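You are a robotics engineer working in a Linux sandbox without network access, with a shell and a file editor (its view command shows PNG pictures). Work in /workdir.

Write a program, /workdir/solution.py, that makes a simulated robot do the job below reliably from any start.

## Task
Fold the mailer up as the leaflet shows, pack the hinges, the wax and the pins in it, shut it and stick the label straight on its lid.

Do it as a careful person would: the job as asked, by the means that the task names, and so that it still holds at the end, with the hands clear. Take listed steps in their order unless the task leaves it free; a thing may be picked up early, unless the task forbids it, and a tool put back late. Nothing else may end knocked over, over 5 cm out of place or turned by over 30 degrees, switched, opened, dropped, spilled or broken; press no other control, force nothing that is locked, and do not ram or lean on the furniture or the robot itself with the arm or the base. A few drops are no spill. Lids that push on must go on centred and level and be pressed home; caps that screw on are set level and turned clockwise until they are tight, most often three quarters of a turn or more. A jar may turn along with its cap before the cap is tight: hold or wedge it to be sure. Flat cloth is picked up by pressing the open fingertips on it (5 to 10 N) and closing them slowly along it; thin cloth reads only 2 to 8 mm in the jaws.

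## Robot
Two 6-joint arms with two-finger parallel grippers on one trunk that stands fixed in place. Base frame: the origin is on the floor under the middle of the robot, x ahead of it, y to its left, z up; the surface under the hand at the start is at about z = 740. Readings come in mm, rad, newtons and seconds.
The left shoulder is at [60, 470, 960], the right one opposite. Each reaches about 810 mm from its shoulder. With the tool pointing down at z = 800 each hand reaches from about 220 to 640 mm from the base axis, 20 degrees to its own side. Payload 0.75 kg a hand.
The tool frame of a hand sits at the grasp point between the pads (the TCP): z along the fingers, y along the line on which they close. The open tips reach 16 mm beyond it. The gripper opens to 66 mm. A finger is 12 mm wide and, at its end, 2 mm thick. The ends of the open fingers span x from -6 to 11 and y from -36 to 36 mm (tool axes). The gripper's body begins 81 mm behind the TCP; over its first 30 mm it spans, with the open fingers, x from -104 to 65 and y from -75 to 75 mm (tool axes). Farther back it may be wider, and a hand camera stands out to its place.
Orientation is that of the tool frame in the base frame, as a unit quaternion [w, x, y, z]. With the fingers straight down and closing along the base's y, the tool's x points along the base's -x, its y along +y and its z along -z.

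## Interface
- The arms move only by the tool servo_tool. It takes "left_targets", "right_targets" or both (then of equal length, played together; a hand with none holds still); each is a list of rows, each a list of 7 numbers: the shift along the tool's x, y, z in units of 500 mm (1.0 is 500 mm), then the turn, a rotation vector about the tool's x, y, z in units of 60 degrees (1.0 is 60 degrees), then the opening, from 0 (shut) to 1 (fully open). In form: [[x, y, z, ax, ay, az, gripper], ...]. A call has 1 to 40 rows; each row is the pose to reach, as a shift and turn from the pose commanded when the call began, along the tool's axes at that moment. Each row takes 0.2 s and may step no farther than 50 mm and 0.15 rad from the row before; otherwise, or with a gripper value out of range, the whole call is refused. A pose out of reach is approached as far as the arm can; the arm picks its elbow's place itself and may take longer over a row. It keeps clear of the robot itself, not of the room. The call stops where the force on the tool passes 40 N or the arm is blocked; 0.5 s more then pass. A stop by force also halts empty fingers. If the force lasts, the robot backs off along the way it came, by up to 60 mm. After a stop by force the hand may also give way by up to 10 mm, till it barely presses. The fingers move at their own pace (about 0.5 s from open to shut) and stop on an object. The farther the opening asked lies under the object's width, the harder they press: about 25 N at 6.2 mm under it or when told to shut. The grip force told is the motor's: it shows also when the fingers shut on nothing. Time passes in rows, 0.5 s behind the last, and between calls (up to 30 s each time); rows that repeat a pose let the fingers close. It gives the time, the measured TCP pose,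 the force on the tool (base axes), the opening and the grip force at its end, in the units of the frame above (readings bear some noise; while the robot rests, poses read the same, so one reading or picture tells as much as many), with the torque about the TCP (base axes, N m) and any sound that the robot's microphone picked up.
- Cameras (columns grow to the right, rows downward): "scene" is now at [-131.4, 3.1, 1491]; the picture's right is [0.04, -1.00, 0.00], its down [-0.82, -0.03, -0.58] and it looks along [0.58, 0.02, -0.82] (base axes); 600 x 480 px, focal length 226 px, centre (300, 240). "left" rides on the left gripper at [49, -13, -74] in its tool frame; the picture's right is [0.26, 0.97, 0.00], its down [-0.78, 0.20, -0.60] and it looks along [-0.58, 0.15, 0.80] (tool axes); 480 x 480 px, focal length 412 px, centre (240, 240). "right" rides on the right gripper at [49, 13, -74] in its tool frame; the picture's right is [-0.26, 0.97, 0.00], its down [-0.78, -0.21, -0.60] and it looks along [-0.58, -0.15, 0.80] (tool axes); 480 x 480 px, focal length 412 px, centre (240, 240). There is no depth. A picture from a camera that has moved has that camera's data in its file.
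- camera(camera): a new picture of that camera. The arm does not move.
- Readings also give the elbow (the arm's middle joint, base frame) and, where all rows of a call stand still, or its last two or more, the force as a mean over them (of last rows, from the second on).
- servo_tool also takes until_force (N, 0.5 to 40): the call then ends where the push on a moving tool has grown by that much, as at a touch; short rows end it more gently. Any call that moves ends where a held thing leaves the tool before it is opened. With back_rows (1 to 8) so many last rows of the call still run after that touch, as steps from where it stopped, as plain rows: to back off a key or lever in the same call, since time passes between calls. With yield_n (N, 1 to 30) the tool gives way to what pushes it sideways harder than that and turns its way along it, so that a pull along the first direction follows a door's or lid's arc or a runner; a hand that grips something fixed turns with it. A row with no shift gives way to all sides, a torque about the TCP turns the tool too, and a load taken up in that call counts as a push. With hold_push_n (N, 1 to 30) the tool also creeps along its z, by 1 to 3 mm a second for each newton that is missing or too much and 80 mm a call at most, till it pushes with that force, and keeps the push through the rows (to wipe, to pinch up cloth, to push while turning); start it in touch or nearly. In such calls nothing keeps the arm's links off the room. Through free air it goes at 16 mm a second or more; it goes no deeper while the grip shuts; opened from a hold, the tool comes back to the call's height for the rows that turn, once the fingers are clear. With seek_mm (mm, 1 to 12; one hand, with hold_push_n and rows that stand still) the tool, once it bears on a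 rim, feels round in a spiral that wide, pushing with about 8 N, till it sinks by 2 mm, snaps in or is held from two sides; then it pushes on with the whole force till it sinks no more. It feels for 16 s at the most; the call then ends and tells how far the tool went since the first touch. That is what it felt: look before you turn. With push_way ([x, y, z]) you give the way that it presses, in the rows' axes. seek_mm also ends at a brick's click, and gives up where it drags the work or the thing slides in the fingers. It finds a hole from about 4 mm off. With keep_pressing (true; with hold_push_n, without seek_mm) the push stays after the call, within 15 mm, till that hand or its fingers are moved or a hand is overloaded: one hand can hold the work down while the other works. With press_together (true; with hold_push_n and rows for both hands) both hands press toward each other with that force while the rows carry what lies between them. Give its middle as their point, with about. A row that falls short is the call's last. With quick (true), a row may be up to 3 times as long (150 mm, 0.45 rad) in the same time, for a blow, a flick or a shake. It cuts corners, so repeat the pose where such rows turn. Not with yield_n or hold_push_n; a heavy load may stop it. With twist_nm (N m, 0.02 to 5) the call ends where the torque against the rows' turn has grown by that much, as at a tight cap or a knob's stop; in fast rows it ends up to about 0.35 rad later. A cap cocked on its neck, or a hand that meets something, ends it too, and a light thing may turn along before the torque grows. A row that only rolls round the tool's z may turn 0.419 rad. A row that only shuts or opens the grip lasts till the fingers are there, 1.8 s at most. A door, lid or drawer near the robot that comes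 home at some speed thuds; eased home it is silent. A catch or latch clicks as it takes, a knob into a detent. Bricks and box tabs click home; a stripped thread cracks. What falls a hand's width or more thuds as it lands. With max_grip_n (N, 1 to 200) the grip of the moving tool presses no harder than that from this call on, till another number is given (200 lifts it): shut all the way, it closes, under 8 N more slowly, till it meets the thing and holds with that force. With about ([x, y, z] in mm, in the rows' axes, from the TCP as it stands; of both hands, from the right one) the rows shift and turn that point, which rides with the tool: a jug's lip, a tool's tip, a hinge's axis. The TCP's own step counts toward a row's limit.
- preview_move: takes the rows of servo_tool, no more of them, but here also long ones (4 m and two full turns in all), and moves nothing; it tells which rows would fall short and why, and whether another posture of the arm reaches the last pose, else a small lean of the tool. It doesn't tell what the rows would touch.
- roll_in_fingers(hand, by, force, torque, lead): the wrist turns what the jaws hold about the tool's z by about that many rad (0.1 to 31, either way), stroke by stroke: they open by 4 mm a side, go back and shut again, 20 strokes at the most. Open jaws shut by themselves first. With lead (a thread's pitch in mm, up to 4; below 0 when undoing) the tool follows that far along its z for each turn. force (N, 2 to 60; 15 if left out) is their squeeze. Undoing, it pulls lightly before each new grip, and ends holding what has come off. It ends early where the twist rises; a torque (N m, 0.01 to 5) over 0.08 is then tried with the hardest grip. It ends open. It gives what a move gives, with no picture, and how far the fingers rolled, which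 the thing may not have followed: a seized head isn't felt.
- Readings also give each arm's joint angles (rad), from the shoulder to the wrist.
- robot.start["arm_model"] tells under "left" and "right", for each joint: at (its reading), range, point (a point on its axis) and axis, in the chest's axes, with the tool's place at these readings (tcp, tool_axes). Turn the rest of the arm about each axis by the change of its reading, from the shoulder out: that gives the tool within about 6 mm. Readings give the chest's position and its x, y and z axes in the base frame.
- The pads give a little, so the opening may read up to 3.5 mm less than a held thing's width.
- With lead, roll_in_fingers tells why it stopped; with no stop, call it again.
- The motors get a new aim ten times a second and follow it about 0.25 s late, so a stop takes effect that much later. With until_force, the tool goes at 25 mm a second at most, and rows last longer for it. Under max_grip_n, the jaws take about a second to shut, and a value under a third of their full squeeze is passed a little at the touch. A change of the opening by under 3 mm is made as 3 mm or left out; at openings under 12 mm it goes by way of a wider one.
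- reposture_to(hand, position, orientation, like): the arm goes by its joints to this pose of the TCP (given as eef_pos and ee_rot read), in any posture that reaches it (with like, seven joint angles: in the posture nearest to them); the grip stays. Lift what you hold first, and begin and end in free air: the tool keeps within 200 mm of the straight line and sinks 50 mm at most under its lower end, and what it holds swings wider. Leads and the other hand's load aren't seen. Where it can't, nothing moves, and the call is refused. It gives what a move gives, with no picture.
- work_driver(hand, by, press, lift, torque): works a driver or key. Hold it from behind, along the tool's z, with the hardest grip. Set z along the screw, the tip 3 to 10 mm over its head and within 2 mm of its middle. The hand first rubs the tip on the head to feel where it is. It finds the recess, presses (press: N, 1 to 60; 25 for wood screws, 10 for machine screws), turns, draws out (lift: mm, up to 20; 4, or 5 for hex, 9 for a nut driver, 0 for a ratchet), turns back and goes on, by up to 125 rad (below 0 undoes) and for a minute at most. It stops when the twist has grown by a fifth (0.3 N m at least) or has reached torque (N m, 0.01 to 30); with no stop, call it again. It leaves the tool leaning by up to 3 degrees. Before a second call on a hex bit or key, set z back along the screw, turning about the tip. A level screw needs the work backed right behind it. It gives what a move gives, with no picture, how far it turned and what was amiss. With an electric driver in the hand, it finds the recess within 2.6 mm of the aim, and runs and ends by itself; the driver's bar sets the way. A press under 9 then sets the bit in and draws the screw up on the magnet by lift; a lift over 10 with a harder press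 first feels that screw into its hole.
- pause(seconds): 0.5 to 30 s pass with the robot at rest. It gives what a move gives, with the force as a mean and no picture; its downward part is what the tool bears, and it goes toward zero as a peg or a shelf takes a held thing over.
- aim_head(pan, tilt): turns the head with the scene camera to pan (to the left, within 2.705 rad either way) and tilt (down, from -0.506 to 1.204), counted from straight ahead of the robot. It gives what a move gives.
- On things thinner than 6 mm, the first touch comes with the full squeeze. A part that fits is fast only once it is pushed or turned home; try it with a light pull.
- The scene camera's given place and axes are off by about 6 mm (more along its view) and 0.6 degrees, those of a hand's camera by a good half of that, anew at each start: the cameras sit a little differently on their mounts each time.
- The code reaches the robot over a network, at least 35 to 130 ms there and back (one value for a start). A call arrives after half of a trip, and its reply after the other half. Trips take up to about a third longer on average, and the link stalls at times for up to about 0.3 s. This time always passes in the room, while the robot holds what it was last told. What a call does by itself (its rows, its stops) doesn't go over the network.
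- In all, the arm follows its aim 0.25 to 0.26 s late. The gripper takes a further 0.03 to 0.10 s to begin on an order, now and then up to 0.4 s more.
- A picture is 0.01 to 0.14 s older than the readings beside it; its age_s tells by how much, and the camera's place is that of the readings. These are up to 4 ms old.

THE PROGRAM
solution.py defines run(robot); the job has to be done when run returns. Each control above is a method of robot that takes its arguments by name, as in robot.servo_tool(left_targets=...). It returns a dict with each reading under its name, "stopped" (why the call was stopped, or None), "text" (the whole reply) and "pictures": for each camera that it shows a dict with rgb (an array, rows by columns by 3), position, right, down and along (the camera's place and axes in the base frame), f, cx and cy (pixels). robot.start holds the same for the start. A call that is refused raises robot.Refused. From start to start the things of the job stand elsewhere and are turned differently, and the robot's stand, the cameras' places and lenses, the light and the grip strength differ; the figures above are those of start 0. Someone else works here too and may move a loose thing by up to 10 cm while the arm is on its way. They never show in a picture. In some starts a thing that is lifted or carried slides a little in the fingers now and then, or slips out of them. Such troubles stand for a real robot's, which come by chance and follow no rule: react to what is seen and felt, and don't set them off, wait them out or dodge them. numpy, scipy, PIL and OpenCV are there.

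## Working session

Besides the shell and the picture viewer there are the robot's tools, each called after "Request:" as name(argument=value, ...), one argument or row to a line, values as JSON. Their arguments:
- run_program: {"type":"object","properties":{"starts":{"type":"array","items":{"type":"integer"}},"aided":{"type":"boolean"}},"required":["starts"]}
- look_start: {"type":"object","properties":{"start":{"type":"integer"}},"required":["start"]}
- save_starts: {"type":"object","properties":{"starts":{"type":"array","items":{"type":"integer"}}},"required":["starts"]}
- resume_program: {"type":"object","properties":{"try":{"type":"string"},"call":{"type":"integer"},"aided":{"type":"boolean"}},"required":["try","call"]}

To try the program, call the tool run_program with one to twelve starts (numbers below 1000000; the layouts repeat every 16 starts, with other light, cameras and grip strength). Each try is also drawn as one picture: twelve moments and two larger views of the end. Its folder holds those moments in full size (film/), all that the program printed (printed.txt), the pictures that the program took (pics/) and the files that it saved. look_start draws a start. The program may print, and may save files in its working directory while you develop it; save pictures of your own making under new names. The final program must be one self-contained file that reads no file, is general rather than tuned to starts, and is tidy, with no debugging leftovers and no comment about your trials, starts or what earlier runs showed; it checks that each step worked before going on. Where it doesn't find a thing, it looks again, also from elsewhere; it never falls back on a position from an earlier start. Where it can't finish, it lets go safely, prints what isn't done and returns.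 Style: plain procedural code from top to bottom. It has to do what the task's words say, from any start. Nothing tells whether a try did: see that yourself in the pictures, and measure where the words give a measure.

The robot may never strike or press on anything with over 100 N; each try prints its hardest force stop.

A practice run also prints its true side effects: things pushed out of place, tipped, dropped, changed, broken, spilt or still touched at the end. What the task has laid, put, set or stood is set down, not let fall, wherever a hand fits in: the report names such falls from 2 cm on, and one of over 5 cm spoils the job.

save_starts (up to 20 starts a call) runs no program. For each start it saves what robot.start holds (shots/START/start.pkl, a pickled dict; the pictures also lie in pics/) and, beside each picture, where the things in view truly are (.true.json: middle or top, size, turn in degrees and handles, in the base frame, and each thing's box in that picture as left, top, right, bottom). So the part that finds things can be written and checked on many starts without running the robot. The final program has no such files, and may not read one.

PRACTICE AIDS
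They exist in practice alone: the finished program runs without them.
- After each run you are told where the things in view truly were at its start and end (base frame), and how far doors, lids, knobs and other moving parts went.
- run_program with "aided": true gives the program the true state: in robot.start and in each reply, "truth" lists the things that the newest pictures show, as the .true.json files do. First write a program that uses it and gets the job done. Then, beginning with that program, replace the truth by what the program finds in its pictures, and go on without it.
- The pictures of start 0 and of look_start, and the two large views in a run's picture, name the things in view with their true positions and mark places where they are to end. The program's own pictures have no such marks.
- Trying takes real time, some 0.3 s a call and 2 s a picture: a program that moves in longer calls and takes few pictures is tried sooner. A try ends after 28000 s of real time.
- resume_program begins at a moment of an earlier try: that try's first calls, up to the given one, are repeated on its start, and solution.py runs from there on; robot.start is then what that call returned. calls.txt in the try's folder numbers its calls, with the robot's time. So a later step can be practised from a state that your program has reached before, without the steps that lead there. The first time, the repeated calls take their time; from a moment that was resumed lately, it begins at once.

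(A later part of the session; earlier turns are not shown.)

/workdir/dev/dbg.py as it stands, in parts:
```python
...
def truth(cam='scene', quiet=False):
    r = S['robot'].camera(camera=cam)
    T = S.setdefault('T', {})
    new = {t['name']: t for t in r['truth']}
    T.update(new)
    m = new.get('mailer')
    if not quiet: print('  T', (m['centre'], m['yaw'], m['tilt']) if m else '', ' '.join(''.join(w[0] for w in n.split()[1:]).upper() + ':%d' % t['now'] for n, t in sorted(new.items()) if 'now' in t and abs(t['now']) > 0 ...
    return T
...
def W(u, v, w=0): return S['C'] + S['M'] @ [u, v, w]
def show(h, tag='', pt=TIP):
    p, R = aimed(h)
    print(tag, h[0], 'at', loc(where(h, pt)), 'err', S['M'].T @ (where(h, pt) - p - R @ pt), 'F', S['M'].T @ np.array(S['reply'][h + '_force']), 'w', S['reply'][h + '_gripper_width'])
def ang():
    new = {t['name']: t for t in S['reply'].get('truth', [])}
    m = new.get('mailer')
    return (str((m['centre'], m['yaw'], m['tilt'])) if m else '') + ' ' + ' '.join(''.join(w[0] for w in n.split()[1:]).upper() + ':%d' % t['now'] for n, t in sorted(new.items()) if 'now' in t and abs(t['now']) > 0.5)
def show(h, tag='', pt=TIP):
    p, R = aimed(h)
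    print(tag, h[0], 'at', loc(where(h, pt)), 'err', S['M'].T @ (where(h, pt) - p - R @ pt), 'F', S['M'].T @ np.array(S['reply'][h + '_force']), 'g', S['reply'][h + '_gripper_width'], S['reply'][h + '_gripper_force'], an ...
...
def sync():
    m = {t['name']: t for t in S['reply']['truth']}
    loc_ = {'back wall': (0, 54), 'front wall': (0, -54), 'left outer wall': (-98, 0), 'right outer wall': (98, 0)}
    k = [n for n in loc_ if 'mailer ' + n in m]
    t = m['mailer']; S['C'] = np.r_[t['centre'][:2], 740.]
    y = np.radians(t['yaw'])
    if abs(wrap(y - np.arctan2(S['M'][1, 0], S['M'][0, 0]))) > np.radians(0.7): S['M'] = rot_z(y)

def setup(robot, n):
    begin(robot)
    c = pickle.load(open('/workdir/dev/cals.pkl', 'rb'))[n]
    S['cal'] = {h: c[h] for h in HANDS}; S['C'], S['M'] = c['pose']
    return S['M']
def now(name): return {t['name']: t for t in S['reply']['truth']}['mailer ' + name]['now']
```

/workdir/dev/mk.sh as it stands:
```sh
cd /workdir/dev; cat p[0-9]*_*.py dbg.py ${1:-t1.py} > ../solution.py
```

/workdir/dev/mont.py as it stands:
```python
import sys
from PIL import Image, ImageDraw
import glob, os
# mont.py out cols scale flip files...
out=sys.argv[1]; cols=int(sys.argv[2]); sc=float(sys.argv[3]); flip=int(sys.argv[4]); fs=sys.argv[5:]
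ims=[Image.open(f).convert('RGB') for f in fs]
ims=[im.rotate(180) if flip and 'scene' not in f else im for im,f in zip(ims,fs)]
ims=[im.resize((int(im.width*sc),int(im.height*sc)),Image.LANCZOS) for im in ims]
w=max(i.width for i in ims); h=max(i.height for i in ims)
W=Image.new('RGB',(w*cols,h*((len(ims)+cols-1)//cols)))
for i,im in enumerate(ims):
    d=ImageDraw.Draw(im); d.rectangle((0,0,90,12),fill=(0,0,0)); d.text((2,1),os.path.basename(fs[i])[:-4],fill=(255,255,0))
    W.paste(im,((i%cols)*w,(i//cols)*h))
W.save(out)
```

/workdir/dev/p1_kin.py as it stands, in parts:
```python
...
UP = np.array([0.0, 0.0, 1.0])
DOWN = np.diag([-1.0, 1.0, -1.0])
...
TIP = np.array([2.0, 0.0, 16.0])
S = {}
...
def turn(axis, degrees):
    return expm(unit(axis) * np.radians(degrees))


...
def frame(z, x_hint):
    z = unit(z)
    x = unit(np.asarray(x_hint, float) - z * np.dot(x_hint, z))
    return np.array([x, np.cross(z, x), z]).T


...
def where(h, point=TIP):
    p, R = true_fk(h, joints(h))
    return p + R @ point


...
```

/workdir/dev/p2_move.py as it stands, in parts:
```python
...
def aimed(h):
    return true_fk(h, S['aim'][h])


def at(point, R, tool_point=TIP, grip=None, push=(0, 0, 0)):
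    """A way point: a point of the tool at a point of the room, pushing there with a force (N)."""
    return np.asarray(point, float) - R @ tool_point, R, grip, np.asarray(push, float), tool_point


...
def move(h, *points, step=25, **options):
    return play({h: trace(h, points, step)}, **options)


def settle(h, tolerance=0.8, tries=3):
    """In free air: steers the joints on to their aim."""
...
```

```bash
cd /workdir; cut -c1-170 runs/013_start7/printed.txt | head -24; ls runs/013_start7/pics | grep png; python3 dev/mont.py m.png 3 1 1 $(ls runs/013_start7/pics/*left.png | tail -5 | head -3)
```

```text
  T ([365.0, 29.0, 741.0], -107.0, 0) 
above l at [-34.7 -46.1  11.4] err [0.3 0.9 1.4] F [-2.2 -1.9 -0.4] g 66.0 0.0 ([365.0, 29.0, 741.0], -107.0, 0)  
down l at [-36.2 -46.9   1.8] err [-1.2  0.1 -1.2] F [-1.5 -1.  14.5] g 65.6 0.1 ([365.0, 29.0, 741.0], -107.0, 0)  
 outer l at [ -35.7 -112.9   -0.8] err [-0.7  0.1 -0.9] F [-1.5 -1.  14.5] g 65.6 0.1 ([365.0, 29.0, 741.0], -107.0, 0)  
pinch l at [-36.  -48.    1.9] err [-1.  -1.  -1.1] F [-2.4 -3.5 11.3] g 60.4 5.5 ([364.0, 29.0, 741.0], -107.0, 0)  
 outer l at [ -35.4 -109.9   -0.7] err [-0.4 -1.  -1. ] F [-2.4 -3.5 11.3] g 60.4 5.5 ([364.0, 29.0, 741.0], -107.0, 0)  
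2 l at [-36.3 -48.    1.6] err [-1.3 -1.  -1.4] F [-3.3 -4.6 12.6] g 60.2 5.3 ([364.0, 29.0, 741.0], -107.0, 0) FW:4 
10 l at [-36.3 -47.5   1.6] err [-1.3 -0.5 -1.4] F [-1.9 -4.6 11.3] g 58.8 0.1 ([364.0, 29.0, 741.0], -107.0, 0) FW:0 
25 l at [-36.3 -46.8   1.2] err [-1.3  0.2 -1.8] F [-4.1 -8.7 16.4] g 57.2 0.0 ([364.0, 29.0, 741.0], -107.0, 0)  
open l at [-36.2 -47.    1.9] err [-1.2  0.  -1.1] F [ 2.6  1.1 10.4] g 64.8 0.2 ([365.0, 29.0, 741.0], -107.0, 0)  
up l at [-36.3 -44.7  27.5] err [-1.3  2.3 -2.5] F [ 0.6  0.4 -3.1] g 66.0 0.0 ([365.0, 29.0, 742.0], -107.0, 0)  
  T ([365.0, 29.0, 742.0], -107.0, 0) 
above l at [-36.6 -48.9   7.8] err [-1.6 -1.9 -2.2] F [ 4.7  4.8 -3.6] g 66.0 0.1 ([365.0, 29.0, 742.0], -107.0, 0)  
down l at [-39.3 -49.3   1.6] err [-4.3 -2.3 -1.4] F [-2.4 -3.1 20. ] g 65.4 0.1 ([365.0, 29.0, 741.0], -107.0, 0)  
 outer l at [ -39.  -115.3   -0.7] err [-4.  -2.3 -0.9] F [-2.4 -3.1 20. ] g 65.4 0.1 ([365.0, 29.0, 741.0], -107.0, 0)  
pinch l at [-39.3 -49.3   1.8] err [-4.3 -2.3 -1.2] F [-7.3 -8.  16.5] g 58.8 0.0 ([364.0, 30.0, 742.0], -107.0, 0)  
 outer l at [ -38.8 -111.3   -0.4] err [-3.8 -2.4 -0.7] F [-7.3 -8.  16.5] g 58.8 0.0 ([364.0, 30.0, 742.0], -107.0, 0)  
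2 l at [-39.1 -49.2   1.7] err [-4.1 -2.2 -1.3] F [-6.2 -7.8 16.7] g 58.6 0.1 ([364.0, 30.0, 742.0], -107.0, 0)  
10 l at [-39.2 -48.9   1.3] err [-4.2 -1.9 -1.7] F [-6.4 -8.6 16.4] g 58.0 0.1 ([364.0, 30.0, 742.0], -107.0, 0)  
25 l at [-38.4 -47.    1.5] err [-3.4  0.  -1.5] F [-5.5 -8.7 16.6] g 57.6 0.0 ([365.0, 28.0, 741.0], -107.0, 0)  
40 l at [-37.7 -44.8   1.3] err [-2.7  2.2 -1.7] F [ -6.6 -13.2  20.6] g 56.6 0.0 ([367.0, 27.0, 741.0], -107.0, 0)  
open l at [-37.3 -43.3   2. ] err [-2.3  3.7 -1. ] F [ 5.1  4.9 11.1] g 64.0 0.0 ([368.0, 26.0, 742.0], -108.0, 0)  
up l at [-38.9 -49.2  22.1] err [-3.9 -2.2 -7.9] F [ 0.4  0.4 -4.5] g 65.6 0.1 ([368.0, 27.0, 742.0], -108.0, 0)  
  T ([368.0, 27.0, 742.0], -108.0, 0) 
000_left.png
000_right.png
000_scene.png
005_scene.png
012_left.png
014_left.png
018_left.png
022_scene.png
035_left.png
038_scene.png
052_left.png
055_scene.png
```

View /workdir/m.png

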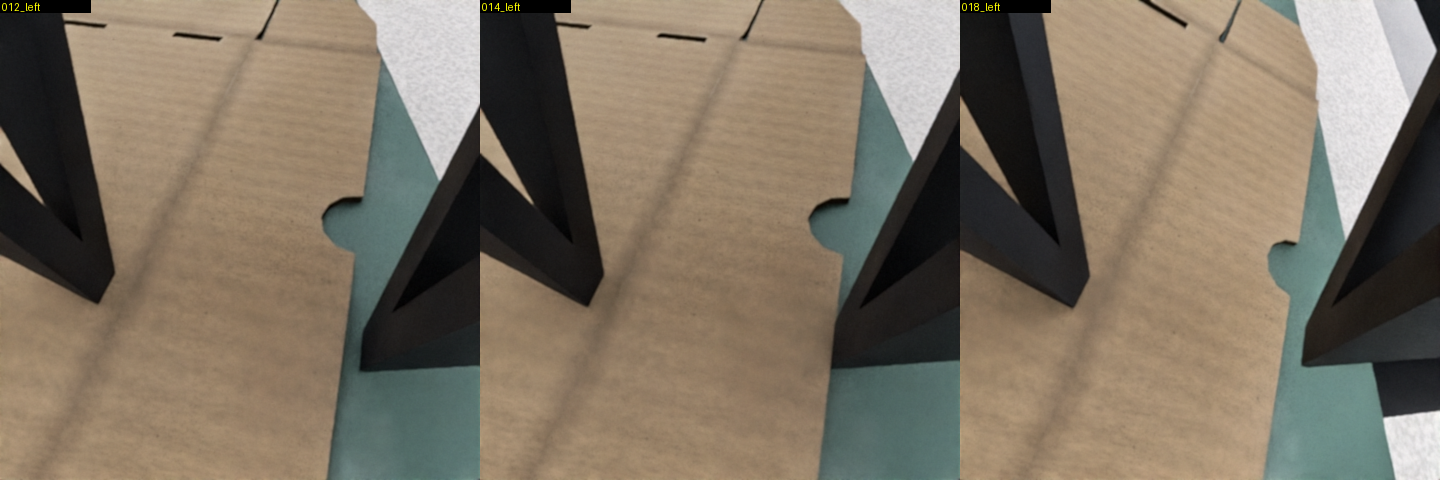

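```bash
cd /workdir; cat > dev/t1.py <<'E'

def run(robot):
    M = setup(robot, 7)
    move('right', at([300, -300, 1000], DOWN))
    move('left', at([300, 300, 1000], DOWN))
    h = 'left'
    def ori(a):
        return M @ turn([1, 0, 0], -a) @ M.T @ frame(-UP, M @ [-1, 0, 0])
    s = np.sign((M.T @ ori(0))[1, 1])
    inner = lambda w: np.array([2, s * w / 2, 16.])
    u = -35
    move(h, at(W(u, -47, 100), ori(-2.5), inner(66), 1)); truth('scene')
    for g in (8, 12, 18):
        sync()
        move(h, at(W(u, -47, 40), ori(-3), inner(66), 1), at(W(u, -47, 10), ori(-3), inner(66), 1), max_grip_n=g); settle(h)
        P = (0, 0, -g * 1.3)
        move(h, at(W(u, -47, 2), ori(-3), inner(66), push=P)); show(h, 'down', inner(66))
        move(h, at(W(u, -47, 2), ori(-3), inner(62), 0.8, push=P)); show(h, 'pinch', inner(62))
        for a in [0, 3, 6, 10, 15, 20, 30, 40]:
            move(h, at(W(u, -47, 2), ori(a), inner(62), push=P)); show(h, a, inner(62))
            if a > 3 and now('front wall') < 1: break
        move(h, at(W(u, -47, 3), ori(a), inner(66), 1, push=P)); show(h, 'open', inner(66))
        move(h, at(W(u, -47, 30), ori(a), inner(66), 1)); show(h, 'up', inner(66))
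        truth()
        if now('front wall') > 4: break
E
sh dev/mk.sh
```

```text
(no output)
```

Request:
run_program(
  starts=[7],
  aided=true,
)

```text
start 7: the program ran to its end; ended at 25 s after 21 calls; force stops 0; side effects: none; picture: runs/014_start7/film.png
truly, at the start (base frame, mm): mailer middle [365.0, 29.0, 741.0], turned -107.0 degrees; hinges middle [320.0, 397.0, 753.0], turned -41.0 degrees; mailer inside top [369.0, 28.0, 743.0], turned -107.0 degrees; wax middle [482.0, 465.0, 750.0], turned -83.0 degrees; pins middle [619.0, 186.0, 752.0], turned 80.0 degrees; label middle [417.0, -301.0, 815.0], turned -75.0 degrees; mailer left inner wall middle [420.0, 207.0, 741.0], turned to 0.0 degrees (shut 90.0, open 0.0); mailer left wall top middle [411.0, 179.0, 741.0], turned to 0.0 degrees (shut 90.0, open 0.0); mailer left front ear middle [324.0, 166.0, 741.0], turned to -0.0 degrees (shut 90.0, open 0.0); mailer left outer wall middle [402.0, 149.0, 741.0], turned to -0.0 degrees (shut 90.0, open 0.0); mailer right front ear middle [253.0, -61.0, 741.0], turned to -0.0 degrees (shut 90.0, open 0.0); mailer right outer wall middle [327.0, -92.0, 741.0], turned to -0.0 degrees (shut 90.0, open 0.0); mailer front wall middle [287.0, 53.0, 741.0], turned to 0.0 degrees (shut 90.0, open 0.0); mailer right wall top middle [318.0, -121.0, 741.0], turned to 0.0 degrees (shut 90.0, open 0.0); mailer left back ear middle [477.0, 118.0, 741.0], turned to 0.0 degrees (shut 90.0, open 0.0); mailer right inner wall middle [309.0, -150.0, 741.0], turned to 0.0 degrees (shut 90.0, open 0.0)
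truly, at the end (base frame, mm): mailer middle [366.0, 29.0, 742.0], turned -107.0 degrees; hinges middle [320.0, 397.0, 753.0], turned -41.0 degrees; mailer inside top [370.0, 28.0, 743.0], turned -107.0 degrees; wax middle [482.0, 465.0, 750.0], turned -83.0 degrees; pins middle [619.0, 186.0, 752.0], turned 80.0 degrees; label middle [417.0, -301.0, 815.0], turned -75.0 degrees; mailer front wall middle [290.0, 53.0, 749.0], turned to 15.6 degrees (shut 90.0, open 0.0); mailer left front ear middle [326.0, 166.0, 749.0], turned to 0.0 degrees (shut 90.0, open 0.0); mailer left outer wall middle [404.0, 149.0, 742.0], turned to 0.2 degrees (shut 90.0, open 0.0); mailer left wall top middle [414.0, 179.0, 742.0], turned to 0.0 degrees (shut 90.0, open 0.0); mailer back wall middle [444.0, 5.0, 742.0], turned to -0.0 degrees (shut 90.0, open 0.0); mailer right front ear middle [255.0, -60.0, 749.0], turned to 0.0 degrees (shut 90.0, open 0.0); mailer left inner wall middle [423.0, 208.0, 742.0], turned to 0.0 degrees (shut 90.0, open 0.0); mailer left back ear middle [478.0, 118.0, 742.0], turned to 0.0 degrees (shut 90.0, open 0.0); mailer right outer wall middle [328.0, -91.0, 742.0], turned to 0.1 degrees (shut 90.0, open 0.0); mailer right wall top middle [319.0, -120.0, 742.0], turned to -0.0 degrees (shut 90.0, open 0.0)
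truly, parts that move: mailer left inner wall turns from 90 (shut) to 0 (open) degrees: 0 at the start, 0 to 0 on the way, 0 at the end; mailer left wall top turns from 90 (shut) to 0 (open) degrees: 0 at the start, 0 to 0 on the way, 0 at the end; mailer left front ear turns from 90 (shut) to 0 (open) degrees: -0 at the start, -0 to -0 on the way, 0 at the end; mailer left outer wall turns from 90 (shut) to 0 (open) degrees: -0 at the start, -0 to 0.2 on the way, 0.2 at the end; mailer right front ear turns from 90 (shut) to 0 (open) degrees: -0 at the start, -0 to -0 on the way, 0 at the end; mailer right outer wall turns from 90 (shut) to 0 (open) degrees: -0 at the start, -0 to 0.1 on the way, 0.1 at the end; mailer front wall turns from 90 (shut) to 0 (open) degrees: 0 at the start, 0 to 35 on the way, 15.6 at the end; mailer right wall top turns from 90 (shut) to 0 (open) degrees: 0 at the start, 0 to 0 on the way, -0 at the end
  T ([365.0, 29.0, 741.0], -107.0, 0) 
down l at [-35.9 -46.9   1.7] err [-0.9  0.1 -0.3] F [-2.6 -3.6 18.2] g 65.6 0.1 ([365.0, 29.0, 741.0], -107.0, 0)  
pinch l at [-36.1 -47.7   1.8] err [-1.1 -0.7 -0.2] F [-0.6 -3.  14.1] g 60.6 9.2 ([364.0, 29.0, 741.0], -107.0, 0)  
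0 l at [-36.2 -47.5   1.7] err [-1.2 -0.5 -0.3] F [-2.2 -3.7 14.2] g 60.4 8.4 ([364.0, 29.0, 741.0], -107.0, 0) FW:3 
3 l at [-36.1 -47.6   1.8] err [-1.1 -0.6 -0.2] F [-3.5 -4.5 13.5] g 60.4 8.3 ([364.0, 29.0, 741.0], -107.0, 0) FW:6 
6 l at [-36.1 -47.3   1.8] err [-1.1 -0.3 -0.2] F [-2.6 -6.6 14.6] g 60.2 8.0 ([364.0, 29.0, 741.0], -107.0, 0) FW:9 
10 l at [-36.2 -47.1   1.6] err [-1.2 -0.1 -0.4] F [-4.8 -7.6 17.1] g 60.0 7.2 ([364.0, 29.0, 741.0], -107.0, 0) FW:13 
15 l at [-36.1 -47.1   1.8] err [-1.1 -0.1 -0.2] F [-4.4 -9.2 16.8] g 59.6 6.6 ([364.0, 29.0, 741.0], -107.0, 0) FW:19 
20 l at [-36.2 -46.9   1.6] err [-1.2  0.1 -0.4] F [-2.5 -8.  14.8] g 59.4 5.3 ([364.0, 29.0, 741.0], -107.0, 0) FW:24 
30 l at [-36.  -46.6   1.3] err [-1.   0.4 -0.7] F [ -4.6 -10.9  18.4] g 58.2 6.6 ([364.0, 29.0, 741.0], -107.0, 0) FW:35 
40 l at [-36.1 -44.4  -0.5] err [-1.1  2.6 -2.5] F [-3.1 -9.5 19.1] g 52.4 0.2 ([365.0, 29.0, 741.0], -107.0, 0) FW:15 
open l at [-35.6 -45.8   1.7] err [-0.6  1.2 -1.3] F [ 4.1  2.6 12.6] g 64.0 0.1 ([366.0, 28.0, 741.0], -107.0, 0) FW:15 
up l at [-38.  -47.   25.9] err [-3.   0.  -4.1] F [ 4.9  9.3 -4.2] g 66.0 0.1 ([366.0, 29.0, 742.0], -107.0, 0) FW:15 
  T ([366.0, 29.0, 742.0], -107.0, 0) FW:15
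```

```bash
cd /workdir; cat >> dev/dbg.py <<'E'
def brief(h, tag='', pt=TIP):
    p, R = aimed(h)
    print(tag, 'err', S['M'].T @ (where(h, pt) - p - R @ pt), 'F', np.round(S['M'].T @ np.array(S['reply'][h + '_force'])), 'g', S['reply'][h + '_gripper_width'], S['reply'][h + '_gripper_force'], ang(), S['reply'].get('sound', '') or '')
E
cat > dev/t1.py <<'E'

def run(robot):
    M = setup(robot, 7)
    move('right', at([300, -300, 1000], DOWN))
    move('left', at([300, 300, 1000], DOWN))
    h = 'left'
    def ori(a):
        return M @ turn([1, 0, 0], -a) @ M.T @ frame(-UP, M @ [-1, 0, 0])
    s = np.sign((M.T @ ori(0))[1, 1])
    inner = lambda w: np.array([2, s * w / 2, 16.])
    u = -35
    move(h, at(W(u, -47, 100), ori(-2.5), inner(66), 1)); truth('scene')
    move(h, at(W(u, -47, 40), ori(-3), inner(66), 1), at(W(u, -47, 10), ori(-3), inner(66), 1), max_grip_n=9); settle(h)
    P = (0, 0, -11)
    wall = 0
    for k in range(4):
        def wd(a): return abs(55 * np.cos(np.radians(wall + 3)) + 7 * np.cos(np.radians(a)) + 0)
        move(h, at(W(u, -47, 2), ori(-2 if k else -3), inner(66), 1, push=P)); brief(h, 'down', inner(66))
        move(h, at(W(u, -47, 2), ori(-2 if k else -3), inner(wd(0)), max(0, wd(0) - 12) / 66, push=P)); brief(h, 'pinch', inner(wd(0)))
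        w = S['reply'][h + '_gripper_width'] + 1
        move(h, at(W(u, -47, 2), ori(15), inner(w - 1), push=P), at(W(u, -47, 2), ori(32), inner(w - 3), push=P)); brief(h, 'tilt', inner(w - 3))
        move(h, at(W(u, -47, 2), ori(32), inner(66), 1, push=P)); brief(h, 'open', inner(66))
        wall = now('front wall')
        if wall > 45: break
    def arc(a, r): return W(u, -54 - r * np.cos(np.radians(a)), 1.5 + r * np.sin(np.radians(a)))
    mid = np.array([2, 0, 16.])
    move(h, at(W(u, -47, 15), ori(0), inner(66), 1), at(arc(80, 20), ori(-10), mid, 1)); brief(h, 'astride', mid)
    for top in (90, 105, 115, 130):
        move(h, at(arc(80, 20), ori(-10), mid, 0), max_grip_n=20); brief(h, 'shut', mid)
        move(h, *[at(arc(a, 20), ori(a - 90), mid) for a in (90, top)]); brief(h, top, mid)
        move(h, at(arc(top - 20, 20), ori(top - 110), mid, 0.6)); brief(h, 'rel', mid)
    S['reply'] = robot.pause(seconds=20); brief(h)
E
sh dev/mk.sh
```

```text
(no output)
```

Request:
run_program(
  starts=[7],
  aided=true,
)

```text
start 7: the program ran to its end; ended at 79 s after 38 calls; force stops 0; side effects: none; picture: runs/015_start7/film.png
truly, at the start (base frame, mm): mailer middle [365.0, 29.0, 741.0], turned -107.0 degrees; hinges middle [320.0, 397.0, 753.0], turned -41.0 degrees; mailer inside top [369.0, 28.0, 743.0], turned -107.0 degrees; wax middle [482.0, 465.0, 750.0], turned -83.0 degrees; pins middle [619.0, 186.0, 752.0], turned 80.0 degrees; label middle [417.0, -301.0, 815.0], turned -75.0 degrees; mailer left inner wall middle [420.0, 207.0, 741.0], turned to 0.0 degrees (shut 90.0, open 0.0); mailer left wall top middle [411.0, 179.0, 741.0], turned to 0.0 degrees (shut 90.0, open 0.0); mailer left front ear middle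 [324.0, 166.0, 741.0], turned to -0.0 degrees (shut 90.0, open 0.0); mailer left outer wall middle [402.0, 149.0, 741.0], turned to -0.0 degrees (shut 90.0, open 0.0); mailer right front ear middle [253.0, -61.0, 741.0], turned to -0.0 degrees (shut 90.0, open 0.0); mailer right outer wall middle [327.0, -92.0, 741.0], turned to -0.0 degrees (shut 90.0, open 0.0); mailer front wall middle [287.0, 53.0, 741.0], turned to 0.0 degrees (shut 90.0, open 0.0); mailer right wall top middle [318.0, -121.0, 741.0], turned to 0.0 degrees (shut 90.0, open 0.0); mailer left back ear middle [477.0, 118.0, 741.0], turned to 0.0 degrees (shut 90.0, open 0.0); mailer right inner wall middle [309.0, -150.0, 741.0], turned to 0.0 degrees (shut 90.0, open 0.0)
truly, at the end (base frame, mm): mailer middle [376.0, 23.0, 742.0], turned -108.0 degrees; hinges middle [320.0, 397.0, 753.0], turned -41.0 degrees; mailer inside top [380.0, 22.0, 743.0], turned -108.0 degrees; wax middle [482.0, 465.0, 750.0], turned -83.0 degrees; pins middle [619.0, 186.0, 752.0], turned 80.0 degrees; label middle [417.0, -301.0, 815.0], turned -75.0 degrees; mailer front wall middle [298.0, 48.0, 742.0], turned to 0.1 degrees (shut 90.0, open 0.0); mailer left front ear middle [336.0, 160.0, 742.0], turned to 0.2 degrees (shut 90.0, open 0.0); mailer left outer wall middle [414.0, 143.0, 742.0], turned to 0.1 degrees (shut 90.0, open 0.0); mailer left wall top middle [424.0, 172.0, 742.0], turned to 0.0 degrees (shut 90.0, open 0.0); mailer back wall middle [454.0, -2.0, 742.0], turned to 0.0 degrees (shut 90.0, open 0.0); mailer right front ear middle [263.0, -65.0, 742.0], turned to 0.1 degrees (shut 90.0, open 0.0); mailer left back ear middle [488.0, 112.0, 742.0], turned to 0.1 degrees (shut 90.0, open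 0.0); mailer left inner wall middle [433.0, 201.0, 742.0], turned to 0.0 degrees (shut 90.0, open 0.0); mailer right outer wall middle [337.0, -97.0, 742.0], turned to 0.2 degrees (shut 90.0, open 0.0); mailer right wall top middle [328.0, -126.0, 742.0], turned to 0.0 degrees (shut 90.0, open 0.0)
truly, parts that move: mailer left inner wall turns from 90 (shut) to 0 (open) degrees: 0 at the start, 0 to 0 on the way, 0 at the end; mailer left wall top turns from 90 (shut) to 0 (open) degrees: 0 at the start, 0 to 0 on the way, 0 at the end; mailer left front ear turns from 90 (shut) to 0 (open) degrees: -0 at the start, -0 to 0.2 on the way, 0.2 at the end; mailer left outer wall turns from 90 (shut) to 0 (open) degrees: -0 at the start, -0 to 0.1 on the way, 0.1 at the end; mailer right front ear turns from 90 (shut) to 0 (open) degrees: -0 at the start, -0 to 0.1 on the way, 0.1 at the end; mailer right outer wall turns from 90 (shut) to 0 (open) degrees: -0 at the start, -0 to 0.2 on the way, 0.2 at the end; mailer front wall turns from 90 (shut) to 0 (open) degrees: 0 at the start, 0 to 0.4 on the way, 0.1 at the end; mailer right wall top turns from 90 (shut) to 0 (open) degrees: 0 at the start, 0 to 0 on the way, 0 at the end
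 -107.0, 0)  
tilt err [-3.3  1.2 -1.7] F [ -6. -12.  20.] g 48.4 0.1 ([366.0, 28.0, 741.0], -107.0, 0)  
open err [-2.2  3.5 -0.2] F [ 3.  3. 12.] g 64.4 0.2 ([370.0, 25.0, 742.0], -107.0, 0)  
down err [-3.   1.3 -0.1] F [5. 6. 6.] g 66.0 0.0 ([369.0, 26.0, 742.0], -107.0, 0)  
pinch err [-3.7  1.5 -0.1] F [-2. -2. 16.] g 57.0 7.9 ([368.0, 27.0, 742.0], -107.0, 0)  
tilt err [-3.3  2.5 -1.7] F [ -6. -11.  20.] g 47.6 0.0 ([368.0, 27.0, 741.0], -107.0, 0)  
open err [-2.   5.1  0. ] F [ 5.  5. 10.] g 64.6 0.0 ([372.0, 24.0, 742.0], -108.0, 0)  
down err [-3.7  1.   0.1] F [5. 6. 4.] g 66.0 1.3 ([370.0, 26.0, 742.0], -107.0, 0)  
pinch err [-4.1  1.5 -0. ] F [-5. -4. 18.] g 56.0 6.9 ([368.0, 27.0, 742.0], -107.0, 0)  
tilt err [-3.9  1.5 -0.8] F [ -6. -11.  21.] g 49.2 0.2 ([369.0, 27.0, 742.0], -107.0, 0)  
open err [-2.4  4.8  0. ] F [ 3.  1. 14.] g 64.2 0.1 ([372.0, 25.0, 742.0], -108.0, 0)  
down err [-3.4  2.  -0.1] F [5. 7. 5.] g 66.0 0.0 ([371.0, 26.0, 742.0], -107.0, 0)  
pinch err [-4.1  2.1 -0.3] F [-2. -3. 15.] g 55.6 9.0 ([369.0, 27.0, 742.0], -107.0, 0)  
tilt err [-3.8  1.6 -0.7] F [ -6. -12.  23.] g 50.0 0.1 ([370.0, 26.0, 742.0], -107.0, 0)  
open err [-2.5  5.1  0.1] F [ 2.  1. 13.] g 64.4 0.1 ([373.0, 24.0, 742.0], -108.0, 0)  
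astride err [-2.4 -0.2 -2.9] F [ 5.  5. -3.] g 66.0 0.1 ([372.0, 25.0, 742.0], -108.0, 0)  
shut err [-1.6 -0.3 -2. ] F [ 5.  4. -2.] g 0.0 0.0 ([372.0, 25.0, 742.0], -108.0, 0)  
90 err [-1.5  1.9 -1.1] F [-3. -5.  1.] g 0.0 0.1 ([372.0, 25.0, 742.0], -108.0, 0)  
rel err [-1.4  2.3 -0.6] F [ 4.  4. -4.] g 40.0 0.1 ([372.0, 25.0, 742.0], -108.0, 0)  
shut err [-2.6  2.3  0.1] F [-4. -4.  1.] g 5.6 0.1 ([372.0, 25.0, 742.0], -108.0, 0)  
105 err [-0.7  2.8  0.4] F [-3. -6.  1.] g 0.0 8.5 ([372.0, 25.0, 742.0], -108.0, 0)  
rel err [ 0.5  1.1 -0.8] F [ 5.  6. -3.] g 40.0 0.0 ([372.0, 25.0, 742.0], -108.0, 0)  
shut err [-0.6  1.  -0.3] F [ 5.  5. -3.] g 4.0 0.1 ([372.0, 25.0, 742.0], -108.0, 0)  
115 err [-1.8  2.8 -1.9] F [-4. -7.  1.] g 0.0 18.6 ([372.0, 25.0, 742.0], -108.0, 0)  
rel err [-0.1  1.  -3. ] F [ 4.  5. -1.] g 40.0 0.2 ([372.0, 25.0, 742.0], -108.0, 0)  
shut err [-2.   0.8 -1. ] F [ 4.  6. -2.] g 0.0 13.8 ([372.0, 25.0, 742.0], -108.0, 0)  
130 err [-1.2  1.4 -0.7] F [ -5. -10.   2.] g 0.0 13.7 ([372.0, 25.0, 742.0], -108.0, 0)  
rel err [-0.2 -0.8 -2.5] F [ 5.  7. -3.] g 40.0 0.1 ([376.0, 23.0, 742.0], -108.0, 0)  
 err [-0.4 -0.5  0.2] F [ 2.  3. -2.] g 40.0 0.0 ([376.0, 23.0, 742.0], -108.0, 0)
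```

```bash
cd /workdir; head -5 runs/015_start7/printed.txt; cat runs/015_start7/calls.txt | cut -c1-200 | head -20; cut -c1-200 runs/014_start7/calls.txt | head -20
```

```text
  T ([365.0, 29.0, 741.0], -107.0, 0) 
down err [-4.3 -2.4 -0.3] F [-1. -1. 21.] g 65.4 0.1 ([365.0, 29.0, 741.0], -107.0, 0)  
pinch err [-3.9 -1.4 -0.1] F [-5. -6. 16.] g 58.2 4.8 ([364.0, 29.0, 742.0], -107.0, 0)  
tilt err [-3.3  1.2 -1.7] F [ -6. -12.  20.] g 48.4 0.1 ([366.0, 28.0, 741.0], -107.0, 0)  
open err [-2.2  3.5 -0.2] F [ 3.  3. 12.] g 64.4 0.2 ([370.0, 25.0, 742.0], -107.0, 0)  
1 2.8 s servo_tool
2 4.2 s servo_tool
3 8.4 s servo_tool
4 8.5 s camera
5 10.2 s servo_tool
6 11.1 s servo_tool
7 11.9 s servo_tool
8 12.7 s servo_tool
9 13.9 s servo_tool
10 14.7 s servo_tool
11 16.5 s servo_tool
12 17.9 s servo_tool
13 19.6 s servo_tool
14 20.7 s servo_tool
15 22.6 s servo_tool
16 23.9 s servo_tool
17 25.7 s servo_tool
18 27.0 s servo_tool
19 28.8 s servo_tool
20 30.2 s servo_tool
1 2.8 s servo_tool
2 4.2 s servo_tool
3 8.4 s servo_tool
4 8.5 s camera
5 10.2 s servo_tool
6 10.9 s servo_tool
7 11.8 s servo_tool
8 12.6 s servo_tool
9 14.0 s servo_tool
10 14.8 s servo_tool
11 15.7 s servo_tool
12 16.5 s servo_tool
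13 17.3 s servo_tool
14 18.2 s servo_tool
15 19.0 s servo_tool
16 19.9 s servo_tool
17 21.4 s servo_tool
18 23.0 s servo_tool
19 23.8 s servo_tool
20 25.0 s servo_tool
```

```bash
cd /workdir; cat > dev/t1.py <<'E'

def run(robot):
    M = setup(robot, 7)
    move('right', at([300, -300, 1000], DOWN))
    move('left', at([300, 300, 1000], DOWN))
    h = 'left'
    def ori(a):
        return M @ turn([1, 0, 0], -a) @ M.T @ frame(-UP, M @ [-1, 0, 0])
    s = np.sign((M.T @ ori(0))[1, 1])
    inner = lambda w: np.array([2, s * w / 2, 16.])
    u = -35
    move(h, at(W(u, -47, 100), ori(-2.5), inner(66), 1)); truth('scene')
    move(h, at(W(u, -47, 40), ori(-3), inner(66), 1), at(W(u, -47, 8), ori(-3), inner(66), 1), max_grip_n=9); settle(h)
    P = (0, 0, -11)
    move(h, at(W(u, -47, 1), ori(-3), inner(66), 1), step=4); brief(h, 'touch', inner(66))
    spot = W(u, -47, 2)
    for k in range(4):
        move(h, at(spot, ori(-2 if k else -3), inner(66), 1, push=P)); brief(h, 'down', inner(66))
        wd = 55 * np.cos(np.radians(now('front wall') + 3)) + 7
        move(h, at(spot, ori(-2 if k else -3), inner(wd), max(0, wd - 12) / 66, push=P))
        for i in range(3):
            if S['reply'][h + '_gripper_force'] < 7: move(h, at(spot, ori(-2 if k else -3), inner(wd), push=P))
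        brief(h, 'pinch', inner(wd))
        w = S['reply'][h + '_gripper_width'] + 1.5
        move(h, *[at(spot, ori(a), inner(w), push=P) for a in (-2, -1, 0, 1, 3, 6, 10)]); brief(h, 'tilt', inner(w))
        move(h, at(spot, ori(20), inner(w - 1), push=P), at(spot, ori(30), inner(w - 3), push=P)); brief(h, 'tilt', inner(w - 3))
        move(h, at(spot, ori(30), inner(66), 1, push=P)); brief(h, 'open', inner(66))
        wall = now('front wall')
        if wall > 45: break
    def arc(a, r): return W(u, -54 - r * np.cos(np.radians(a)), 1.5 + r * np.sin(np.radians(a)))
    mid = np.array([2, 0, 16.])
    move(h, at(W(u, -47, 15), ori(0), inner(66), 1)); sync(); move(h, at(arc(80, 20), ori(-10), mid, 1)); brief(h, 'astride', mid)
    for top in (90, 105, 115, 130):
        move(h, at(arc(80, 20), ori(-10), mid, 0), max_grip_n=30); brief(h, 'shut', mid)
        move(h, *[at(arc(a, 20), ori(a - 90), mid) for a in (90, top)]); brief(h, top, mid)
        move(h, at(arc(top - 20, 20), ori(top - 110), mid, 0.6)); brief(h, 'rel', mid)
    S['reply'] = robot.pause(seconds=20); brief(h)
E
sh dev/mk.sh
```

```text
(no output)
```

Request:
run_program(
  starts=[7],
  aided=true,
)

```text
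start 7: the program ran to its end; ended at 88 s after 48 calls; force stops 0; side effects: none; picture: runs/016_start7/film.png
truly, at the start (base frame, mm): mailer middle [365.0, 29.0, 741.0], turned -107.0 degrees; hinges middle [320.0, 397.0, 753.0], turned -41.0 degrees; mailer inside top [369.0, 28.0, 743.0], turned -107.0 degrees; wax middle [482.0, 465.0, 750.0], turned -83.0 degrees; pins middle [619.0, 186.0, 752.0], turned 80.0 degrees; label middle [417.0, -301.0, 815.0], turned -75.0 degrees; mailer left inner wall middle [420.0, 207.0, 741.0], turned to 0.0 degrees (shut 90.0, open 0.0); mailer left wall top middle [411.0, 179.0, 741.0], turned to 0.0 degrees (shut 90.0, open 0.0); mailer left front ear middle [324.0, 166.0, 741.0], turned to -0.0 degrees (shut 90.0, open 0.0); mailer left outer wall middle [402.0, 149.0, 741.0], turned to -0.0 degrees (shut 90.0, open 0.0); mailer right front ear middle [253.0, -61.0, 741.0], turned to -0.0 degrees (shut 90.0, open 0.0); mailer right outer wall middle [327.0, -92.0, 741.0], turned to -0.0 degrees (shut 90.0, open 0.0); mailer front wall middle [287.0, 53.0, 741.0], turned to 0.0 degrees (shut 90.0, open 0.0); mailer right wall top middle [318.0, -121.0, 741.0], turned to 0.0 degrees (shut 90.0, open 0.0); mailer left back ear middle [477.0, 118.0, 741.0], turned to 0.0 degrees (shut 90.0, open 0.0); mailer right inner wall middle [309.0, -150.0, 741.0], turned to 0.0 degrees (shut 90.0, open 0.0)
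truly, at the end (base frame, mm): mailer middle [373.0, 25.0, 742.0], turned -108.0 degrees; hinges middle [320.0, 397.0, 753.0], turned -41.0 degrees; mailer inside top [377.0, 23.0, 743.0], turned -108.0 degrees; wax middle [482.0, 465.0, 750.0], turned -83.0 degrees; pins middle [619.0, 186.0, 752.0], turned 80.0 degrees; label middle [417.0, -301.0, 815.0], turned -75.0 degrees; mailer front wall middle [295.0, 49.0, 742.0], turned to 0.1 degrees (shut 90.0, open 0.0); mailer left front ear middle [332.0, 162.0, 742.0], turned to 0.1 degrees (shut 90.0, open 0.0); mailer left outer wall middle [411.0, 145.0, 742.0], turned to 0.1 degrees (shut 90.0, open 0.0); mailer left wall top middle [420.0, 174.0, 742.0], turned to 0.0 degrees (shut 90.0, open 0.0); mailer back wall middle [451.0, 0.0, 742.0], turned to 0.0 degrees (shut 90.0, open 0.0); mailer left back ear middle [485.0, 113.0, 742.0], turned to 0.1 degrees (shut 90.0, open 0.0); mailer right front ear middle [261.0, -64.0, 742.0], turned to 0.1 degrees (shut 90.0, open 0.0); mailer left inner wall middle [429.0, 203.0, 742.0], turned to 0.0 degrees (shut 90.0, open 0.0); mailer right outer wall middle [335.0, -96.0, 742.0], turned to 0.1 degrees (shut 90.0, open 0.0); mailer right wall top middle [325.0, -125.0, 742.0], turned to 0.0 degrees (shut 90.0, open 0.0)
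truly, parts that move: mailer left inner wall turns from 90 (shut) to 0 (open) degrees: 0 at the start, 0 to 0 on the way, 0 at the end; mailer left wall top turns from 90 (shut) to 0 (open) degrees: 0 at the start, 0 to 0 on the way, 0 at the end; mailer left front ear turns from 90 (shut) to 0 (open) degrees: -0 at the start, -0 to 0.1 on the way, 0.1 at the end; mailer left outer wall turns from 90 (shut) to 0 (open) degrees: -0 at the start, -0 to 0.1 on the way, 0.1 at the end; mailer right front ear turns from 90 (shut) to 0 (open) degrees: -0 at the start, -0 to 0.1 on the way, 0.1 at the end; mailer right outer wall turns from 90 (shut) to 0 (open) degrees: -0 at the start, -0 to 0.1 on the way, 0.1 at the end; mailer front wall turns from 90 (shut) to 0 (open) degrees: 0 at the start, 0 to 13 on the way, 0.1 at the end; mailer right wall top turns from 90 (shut) to 0 (open) degrees: 0 at the start, 0 to 0 on the way, 0 at the end
0, 28.0, 741.0], -107.0, 0) FW:13 
tilt err [-2.5  1.9 -1.6] F [ -5. -11.  19.] g 49.2 0.1 ([366.0, 28.0, 741.0], -107.0, 0)  
open err [-1.4  3.9 -0.3] F [ 4.  3. 12.] g 64.6 0.0 ([370.0, 26.0, 742.0], -107.0, 0)  
down err [-2.2  1.6 -0.2] F [5. 6. 7.] g 66.0 0.1 ([369.0, 27.0, 742.0], -107.0, 0)  
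pinch err [-2.   2.  -0.3] F [-3. -3. 16.] g 57.6 9.2 ([368.0, 27.0, 742.0], -107.0, 0)  
tilt err [-2.2  3.9 -0.7] F [-0. -0. 16.] g 50.8 0.1 ([368.0, 27.0, 742.0], -107.0, 0)  
tilt err [-2.1  2.7 -1.5] F [-4. -8. 18.] g 49.6 0.1 ([368.0, 27.0, 742.0], -107.0, 0)  
open err [-1.2  4.5 -0.2] F [ 3.  4. 13.] g 64.2 0.0 ([370.0, 25.0, 741.0], -107.0, 0)  
down err [-2.3  1.8 -0.1] F [4. 7. 5.] g 66.0 1.3 ([370.0, 26.0, 742.0], -107.0, 0)  
pinch err [-2.5  1.5 -0.3] F [-2. -2. 16.] g 57.0 8.8 ([368.0, 27.0, 742.0], -107.0, 0)  
tilt err [-2.8  2.4 -0.8] F [-1. -3. 14.] g 50.6 0.0 ([367.0, 27.0, 742.0], -107.0, 0)  
tilt err [-2.6  1.7 -1.5] F [ -4. -10.  18.] g 48.8 0.0 ([367.0, 27.0, 742.0], -107.0, 0)  
open err [-1.2  4.6 -0.1] F [ 2.  2. 11.] g 64.2 0.0 ([371.0, 25.0, 742.0], -107.0, 0)  
astride err [-1.4  0.6 -0.8] F [ 4.  5. -3.] g 65.6 0.2 ([370.0, 26.0, 742.0], -108.0, 0)  
shut err [-2.1  0.6 -0.7] F [ 0.  2. -3.] g 0.0 22.8 ([370.0, 26.0, 742.0], -108.0, 0)  
90 err [-0.2  2.1 -0.9] F [-4. -5.  2.] g 0.0 23.1 ([370.0, 26.0, 742.0], -108.0, 0)  
rel err [-1.2  1.  -1. ] F [ 4.  5. -2.] g 40.0 0.0 ([370.0, 26.0, 742.0], -108.0, 0)  
shut err [-1.9  2.7 -0.9] F [-4. -5.  3.] g 0.0 26.1 ([370.0, 26.0, 742.0], -108.0, 0)  
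105 err [-1.2  2.  -1.1] F [-4. -6.  3.] g 0.0 25.7 ([370.0, 26.0, 742.0], -108.0, 0)  
rel err [-0.7  0.4 -2.5] F [ 4.  6. -3.] g 40.0 0.0 ([370.0, 26.0, 742.0], -108.0, 0)  
shut err [-0.9  0.7 -1.7] F [ 4.  5. -3.] g 0.0 25.5 ([370.0, 26.0, 742.0], -108.0, 0)  
115 err [-1.4  2.1 -0.7] F [-3. -8.  1.] g 0.0 25.8 ([370.0, 26.0, 742.0], -108.0, 0)  
rel err [-0.6  1.4 -0.4] F [ 4.  7. -3.] g 40.0 0.0 ([370.0, 26.0, 742.0], -108.0, 0)  
shut err [-1.1  0.6 -1.2] F [ 5.  6. -3.] g 0.0 26.3 ([370.0, 26.0, 742.0], -108.0, 0)  
STOP None ['left hand out of reach, approached as far as the arm can: row 9 (row 9: joint 2 at its end (1 is at the shoulder); short by 3.0 mm and 0.07 rad)']
130 err [ 0. -0. -0.] F [ -5. -10.   2.] g 0.0 25.7 ([370.0, 26.0, 742.0], -108.0, 0)  
rel err [-1.7 -1.5 -5.7] F [ 6.  9. -2.] g 40.0 0.1 ([373.0, 25.0, 742.0], -108.0, 0)  
 err [-1.6 -1.  -2.5] F [ 2.  3. -1.] g 40.0 0.1 ([373.0, 25.0, 742.0], -108.0, 0)
```

```bash
cd /workdir; head -7 runs/016_start7/printed.txt; python3 -c "
import pickle
d=pickle.load(open('shots/7/start.pkl','rb'))
print(d.keys()); print(d['text'][:1500])"
```

```text
  T ([365.0, 29.0, 741.0], -107.0, 0) 
touch err [-1.6  0.3  1.3] F [0. 1. 8.] g 66.0 0.1 ([365.0, 29.0, 741.0], -107.0, 0)  
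down err [-3.1 -1.6  0. ] F [2. 3. 3.] g 66.0 0.1 ([364.0, 30.0, 741.0], -107.0, 0)  
pinch err [-3.8 -2.7 -0.3] F [-7. -9. 20.] g 59.6 6.7 ([363.0, 30.0, 741.0], -107.0, 0)  
tilt err [-2.9  1.6 -1. ] F [-4. -6. 16.] g 51.6 0.1 ([365.0, 29.0, 741.0], -107.0, 0)  
tilt err [-2.7  0.6 -1.8] F [ -5. -11.  18.] g 50.2 0.0 ([365.0, 29.0, 741.0], -107.0, 0)  
open err [-1.3  2.5 -0.2] F [ 3.  1. 12.] g 64.4 0.1 ([368.0, 27.0, 741.0], -107.0, 0)  
dict_keys(['stopped', 'text', 't', 'left_eef_pos', 'left_ee_rot', 'left_force', 'left_torque', 'left_gripper_width', 'left_gripper_force', 'left_joint angles', 'left_elbow', 'right_eef_pos', 'right_ee_rot', 'right_force', 'right_torque', 'right_gripper_width', 'right_gripper_force', 'right_joint angles', 'right_elbow', 'chest position', 'chest axes', 'head pan, tilt', 'pictures', 'arm_model'])
t: 0.0
left_eef_pos: [379.6, 262.1, 978.0]
left_ee_rot: [-0.006, 0.002, 1.0, 0.005]
left_force: [-0.2, -0.5, -0.3]
left_torque: [-0.03, 0.01, 0.01]
left_gripper_width: 66.0
left_gripper_force: 0.0
left_joint angles: [0.576, 0.115, 0.0, 1.703, 0.0, 1.339, 0.572]
left_elbow: [138.0, 418.7, 1251.0]
right_eef_pos: [284.8, -41.2, 1012.3]
right_ee_rot: [-0.004, -0.003, 1.0, -0.007]
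right_force: [0.6, -0.6, 0.5]
right_torque: [-0.02, 0.0, -0.03]
right_gripper_width: 66.0
right_gripper_force: 0.0
right_joint angles: [1.087, 0.464, 0.0, 1.072, 0.002, 1.621, 1.08]
right_elbow: [147.1, -304.0, 1202.0]
chest position: [0.1, 0.0, 959.9]
chest axes: [[1.0, -0.0002, 0.0], [0.0002, 1.0, 0.0], [0.0, 0.0, 1.0]]
head pan, tilt: [-0.026, 0.86]
```

```bash
cd /workdir; cat > dev/t1.py <<'E'

def run(robot):
    M = setup(robot, 7)
    move('right', at([300, -300, 1000], DOWN))
    move('left', at([300, 300, 1000], DOWN))
    h = 'left'
    def ori(a):
        return M @ turn([1, 0, 0], -a) @ M.T @ frame(-UP, M @ [-1, 0, 0])
    s = np.sign((M.T @ ori(0))[1, 1])
    inner = lambda w: np.array([2, s * w / 2, 16.])
    u = -35
    move(h, at(W(u, -46, 100), ori(-2.5), inner(66), 1)); truth('scene')
    move(h, at(W(u, -46, 40), ori(-3), inner(66), 1), at(W(u, -46, 8), ori(-3), inner(66), 1), max_grip_n=8); settle(h)
    P = (0, 0, -20)
    spot = W(u, -46, 1.5)
    move(h, at(spot, ori(-3), inner(66), 1), step=4)
    for k in range(4):
        move(h, at(spot, ori(-2 if k else -3), inner(66), 1, push=P)); brief(h, 'down', inner(66))
        wd = 55 * np.cos(np.radians(now('front wall') + 3)) + 8
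        move(h, at(spot, ori(-2 if k else -3), inner(wd), max(0, wd - 10) / 66, push=P))
        for i in range(3):
            if S['reply'][h + '_gripper_force'] < 6: move(h, at(spot, ori(-2 if k else -3), inner(wd), push=P))
        brief(h, 'pinch', inner(wd))
        w = S['reply'][h + '_gripper_width'] + 1.5
        move(h, *[at(spot, ori(a), inner(w), (w - 5.5) / 66, push=P) for a in (-2, -1, 0, 1, 3, 6, 10)]); brief(h, 'tilt', inner(w))
        move(h, at(spot, ori(20), inner(w - 1), push=P), at(spot, ori(30), inner(w - 2), push=P)); brief(h, 'tilt', inner(w - 2))
        move(h, at(spot, ori(30), inner(66), 1, push=P)); brief(h, 'open', inner(66))
        wall = now('front wall')
        if wall > 45 or wall < 3: break
    if wall < 3: return
    def arc(a, r): return W(u, -54 - r * np.cos(np.radians(a)), 1.5 + r * np.sin(np.radians(a)))
    mid = np.array([2, 0, 16.])
    move(h, at(W(u, -47, 15), ori(0), inner(66), 1)); sync(); move(h, at(arc(80, 20), ori(-10), mid, 1)); brief(h, 'astride', mid)
    for top in (90, 110, 122):
        move(h, at(arc(80, 20), ori(-10), mid, 0), max_grip_n=30); brief(h, 'shut', mid)
        move(h, *[at(arc(a, 20), ori(a - 90), mid) for a in (90, top)]); brief(h, top, mid)
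        move(h, at(arc(top - 20, 20), ori(top - 110), mid, 0.6)); brief(h, 'rel', mid)
    S['reply'] = robot.pause(seconds=20); brief(h)
E
sh dev/mk.sh
```

```text
(no output)
```

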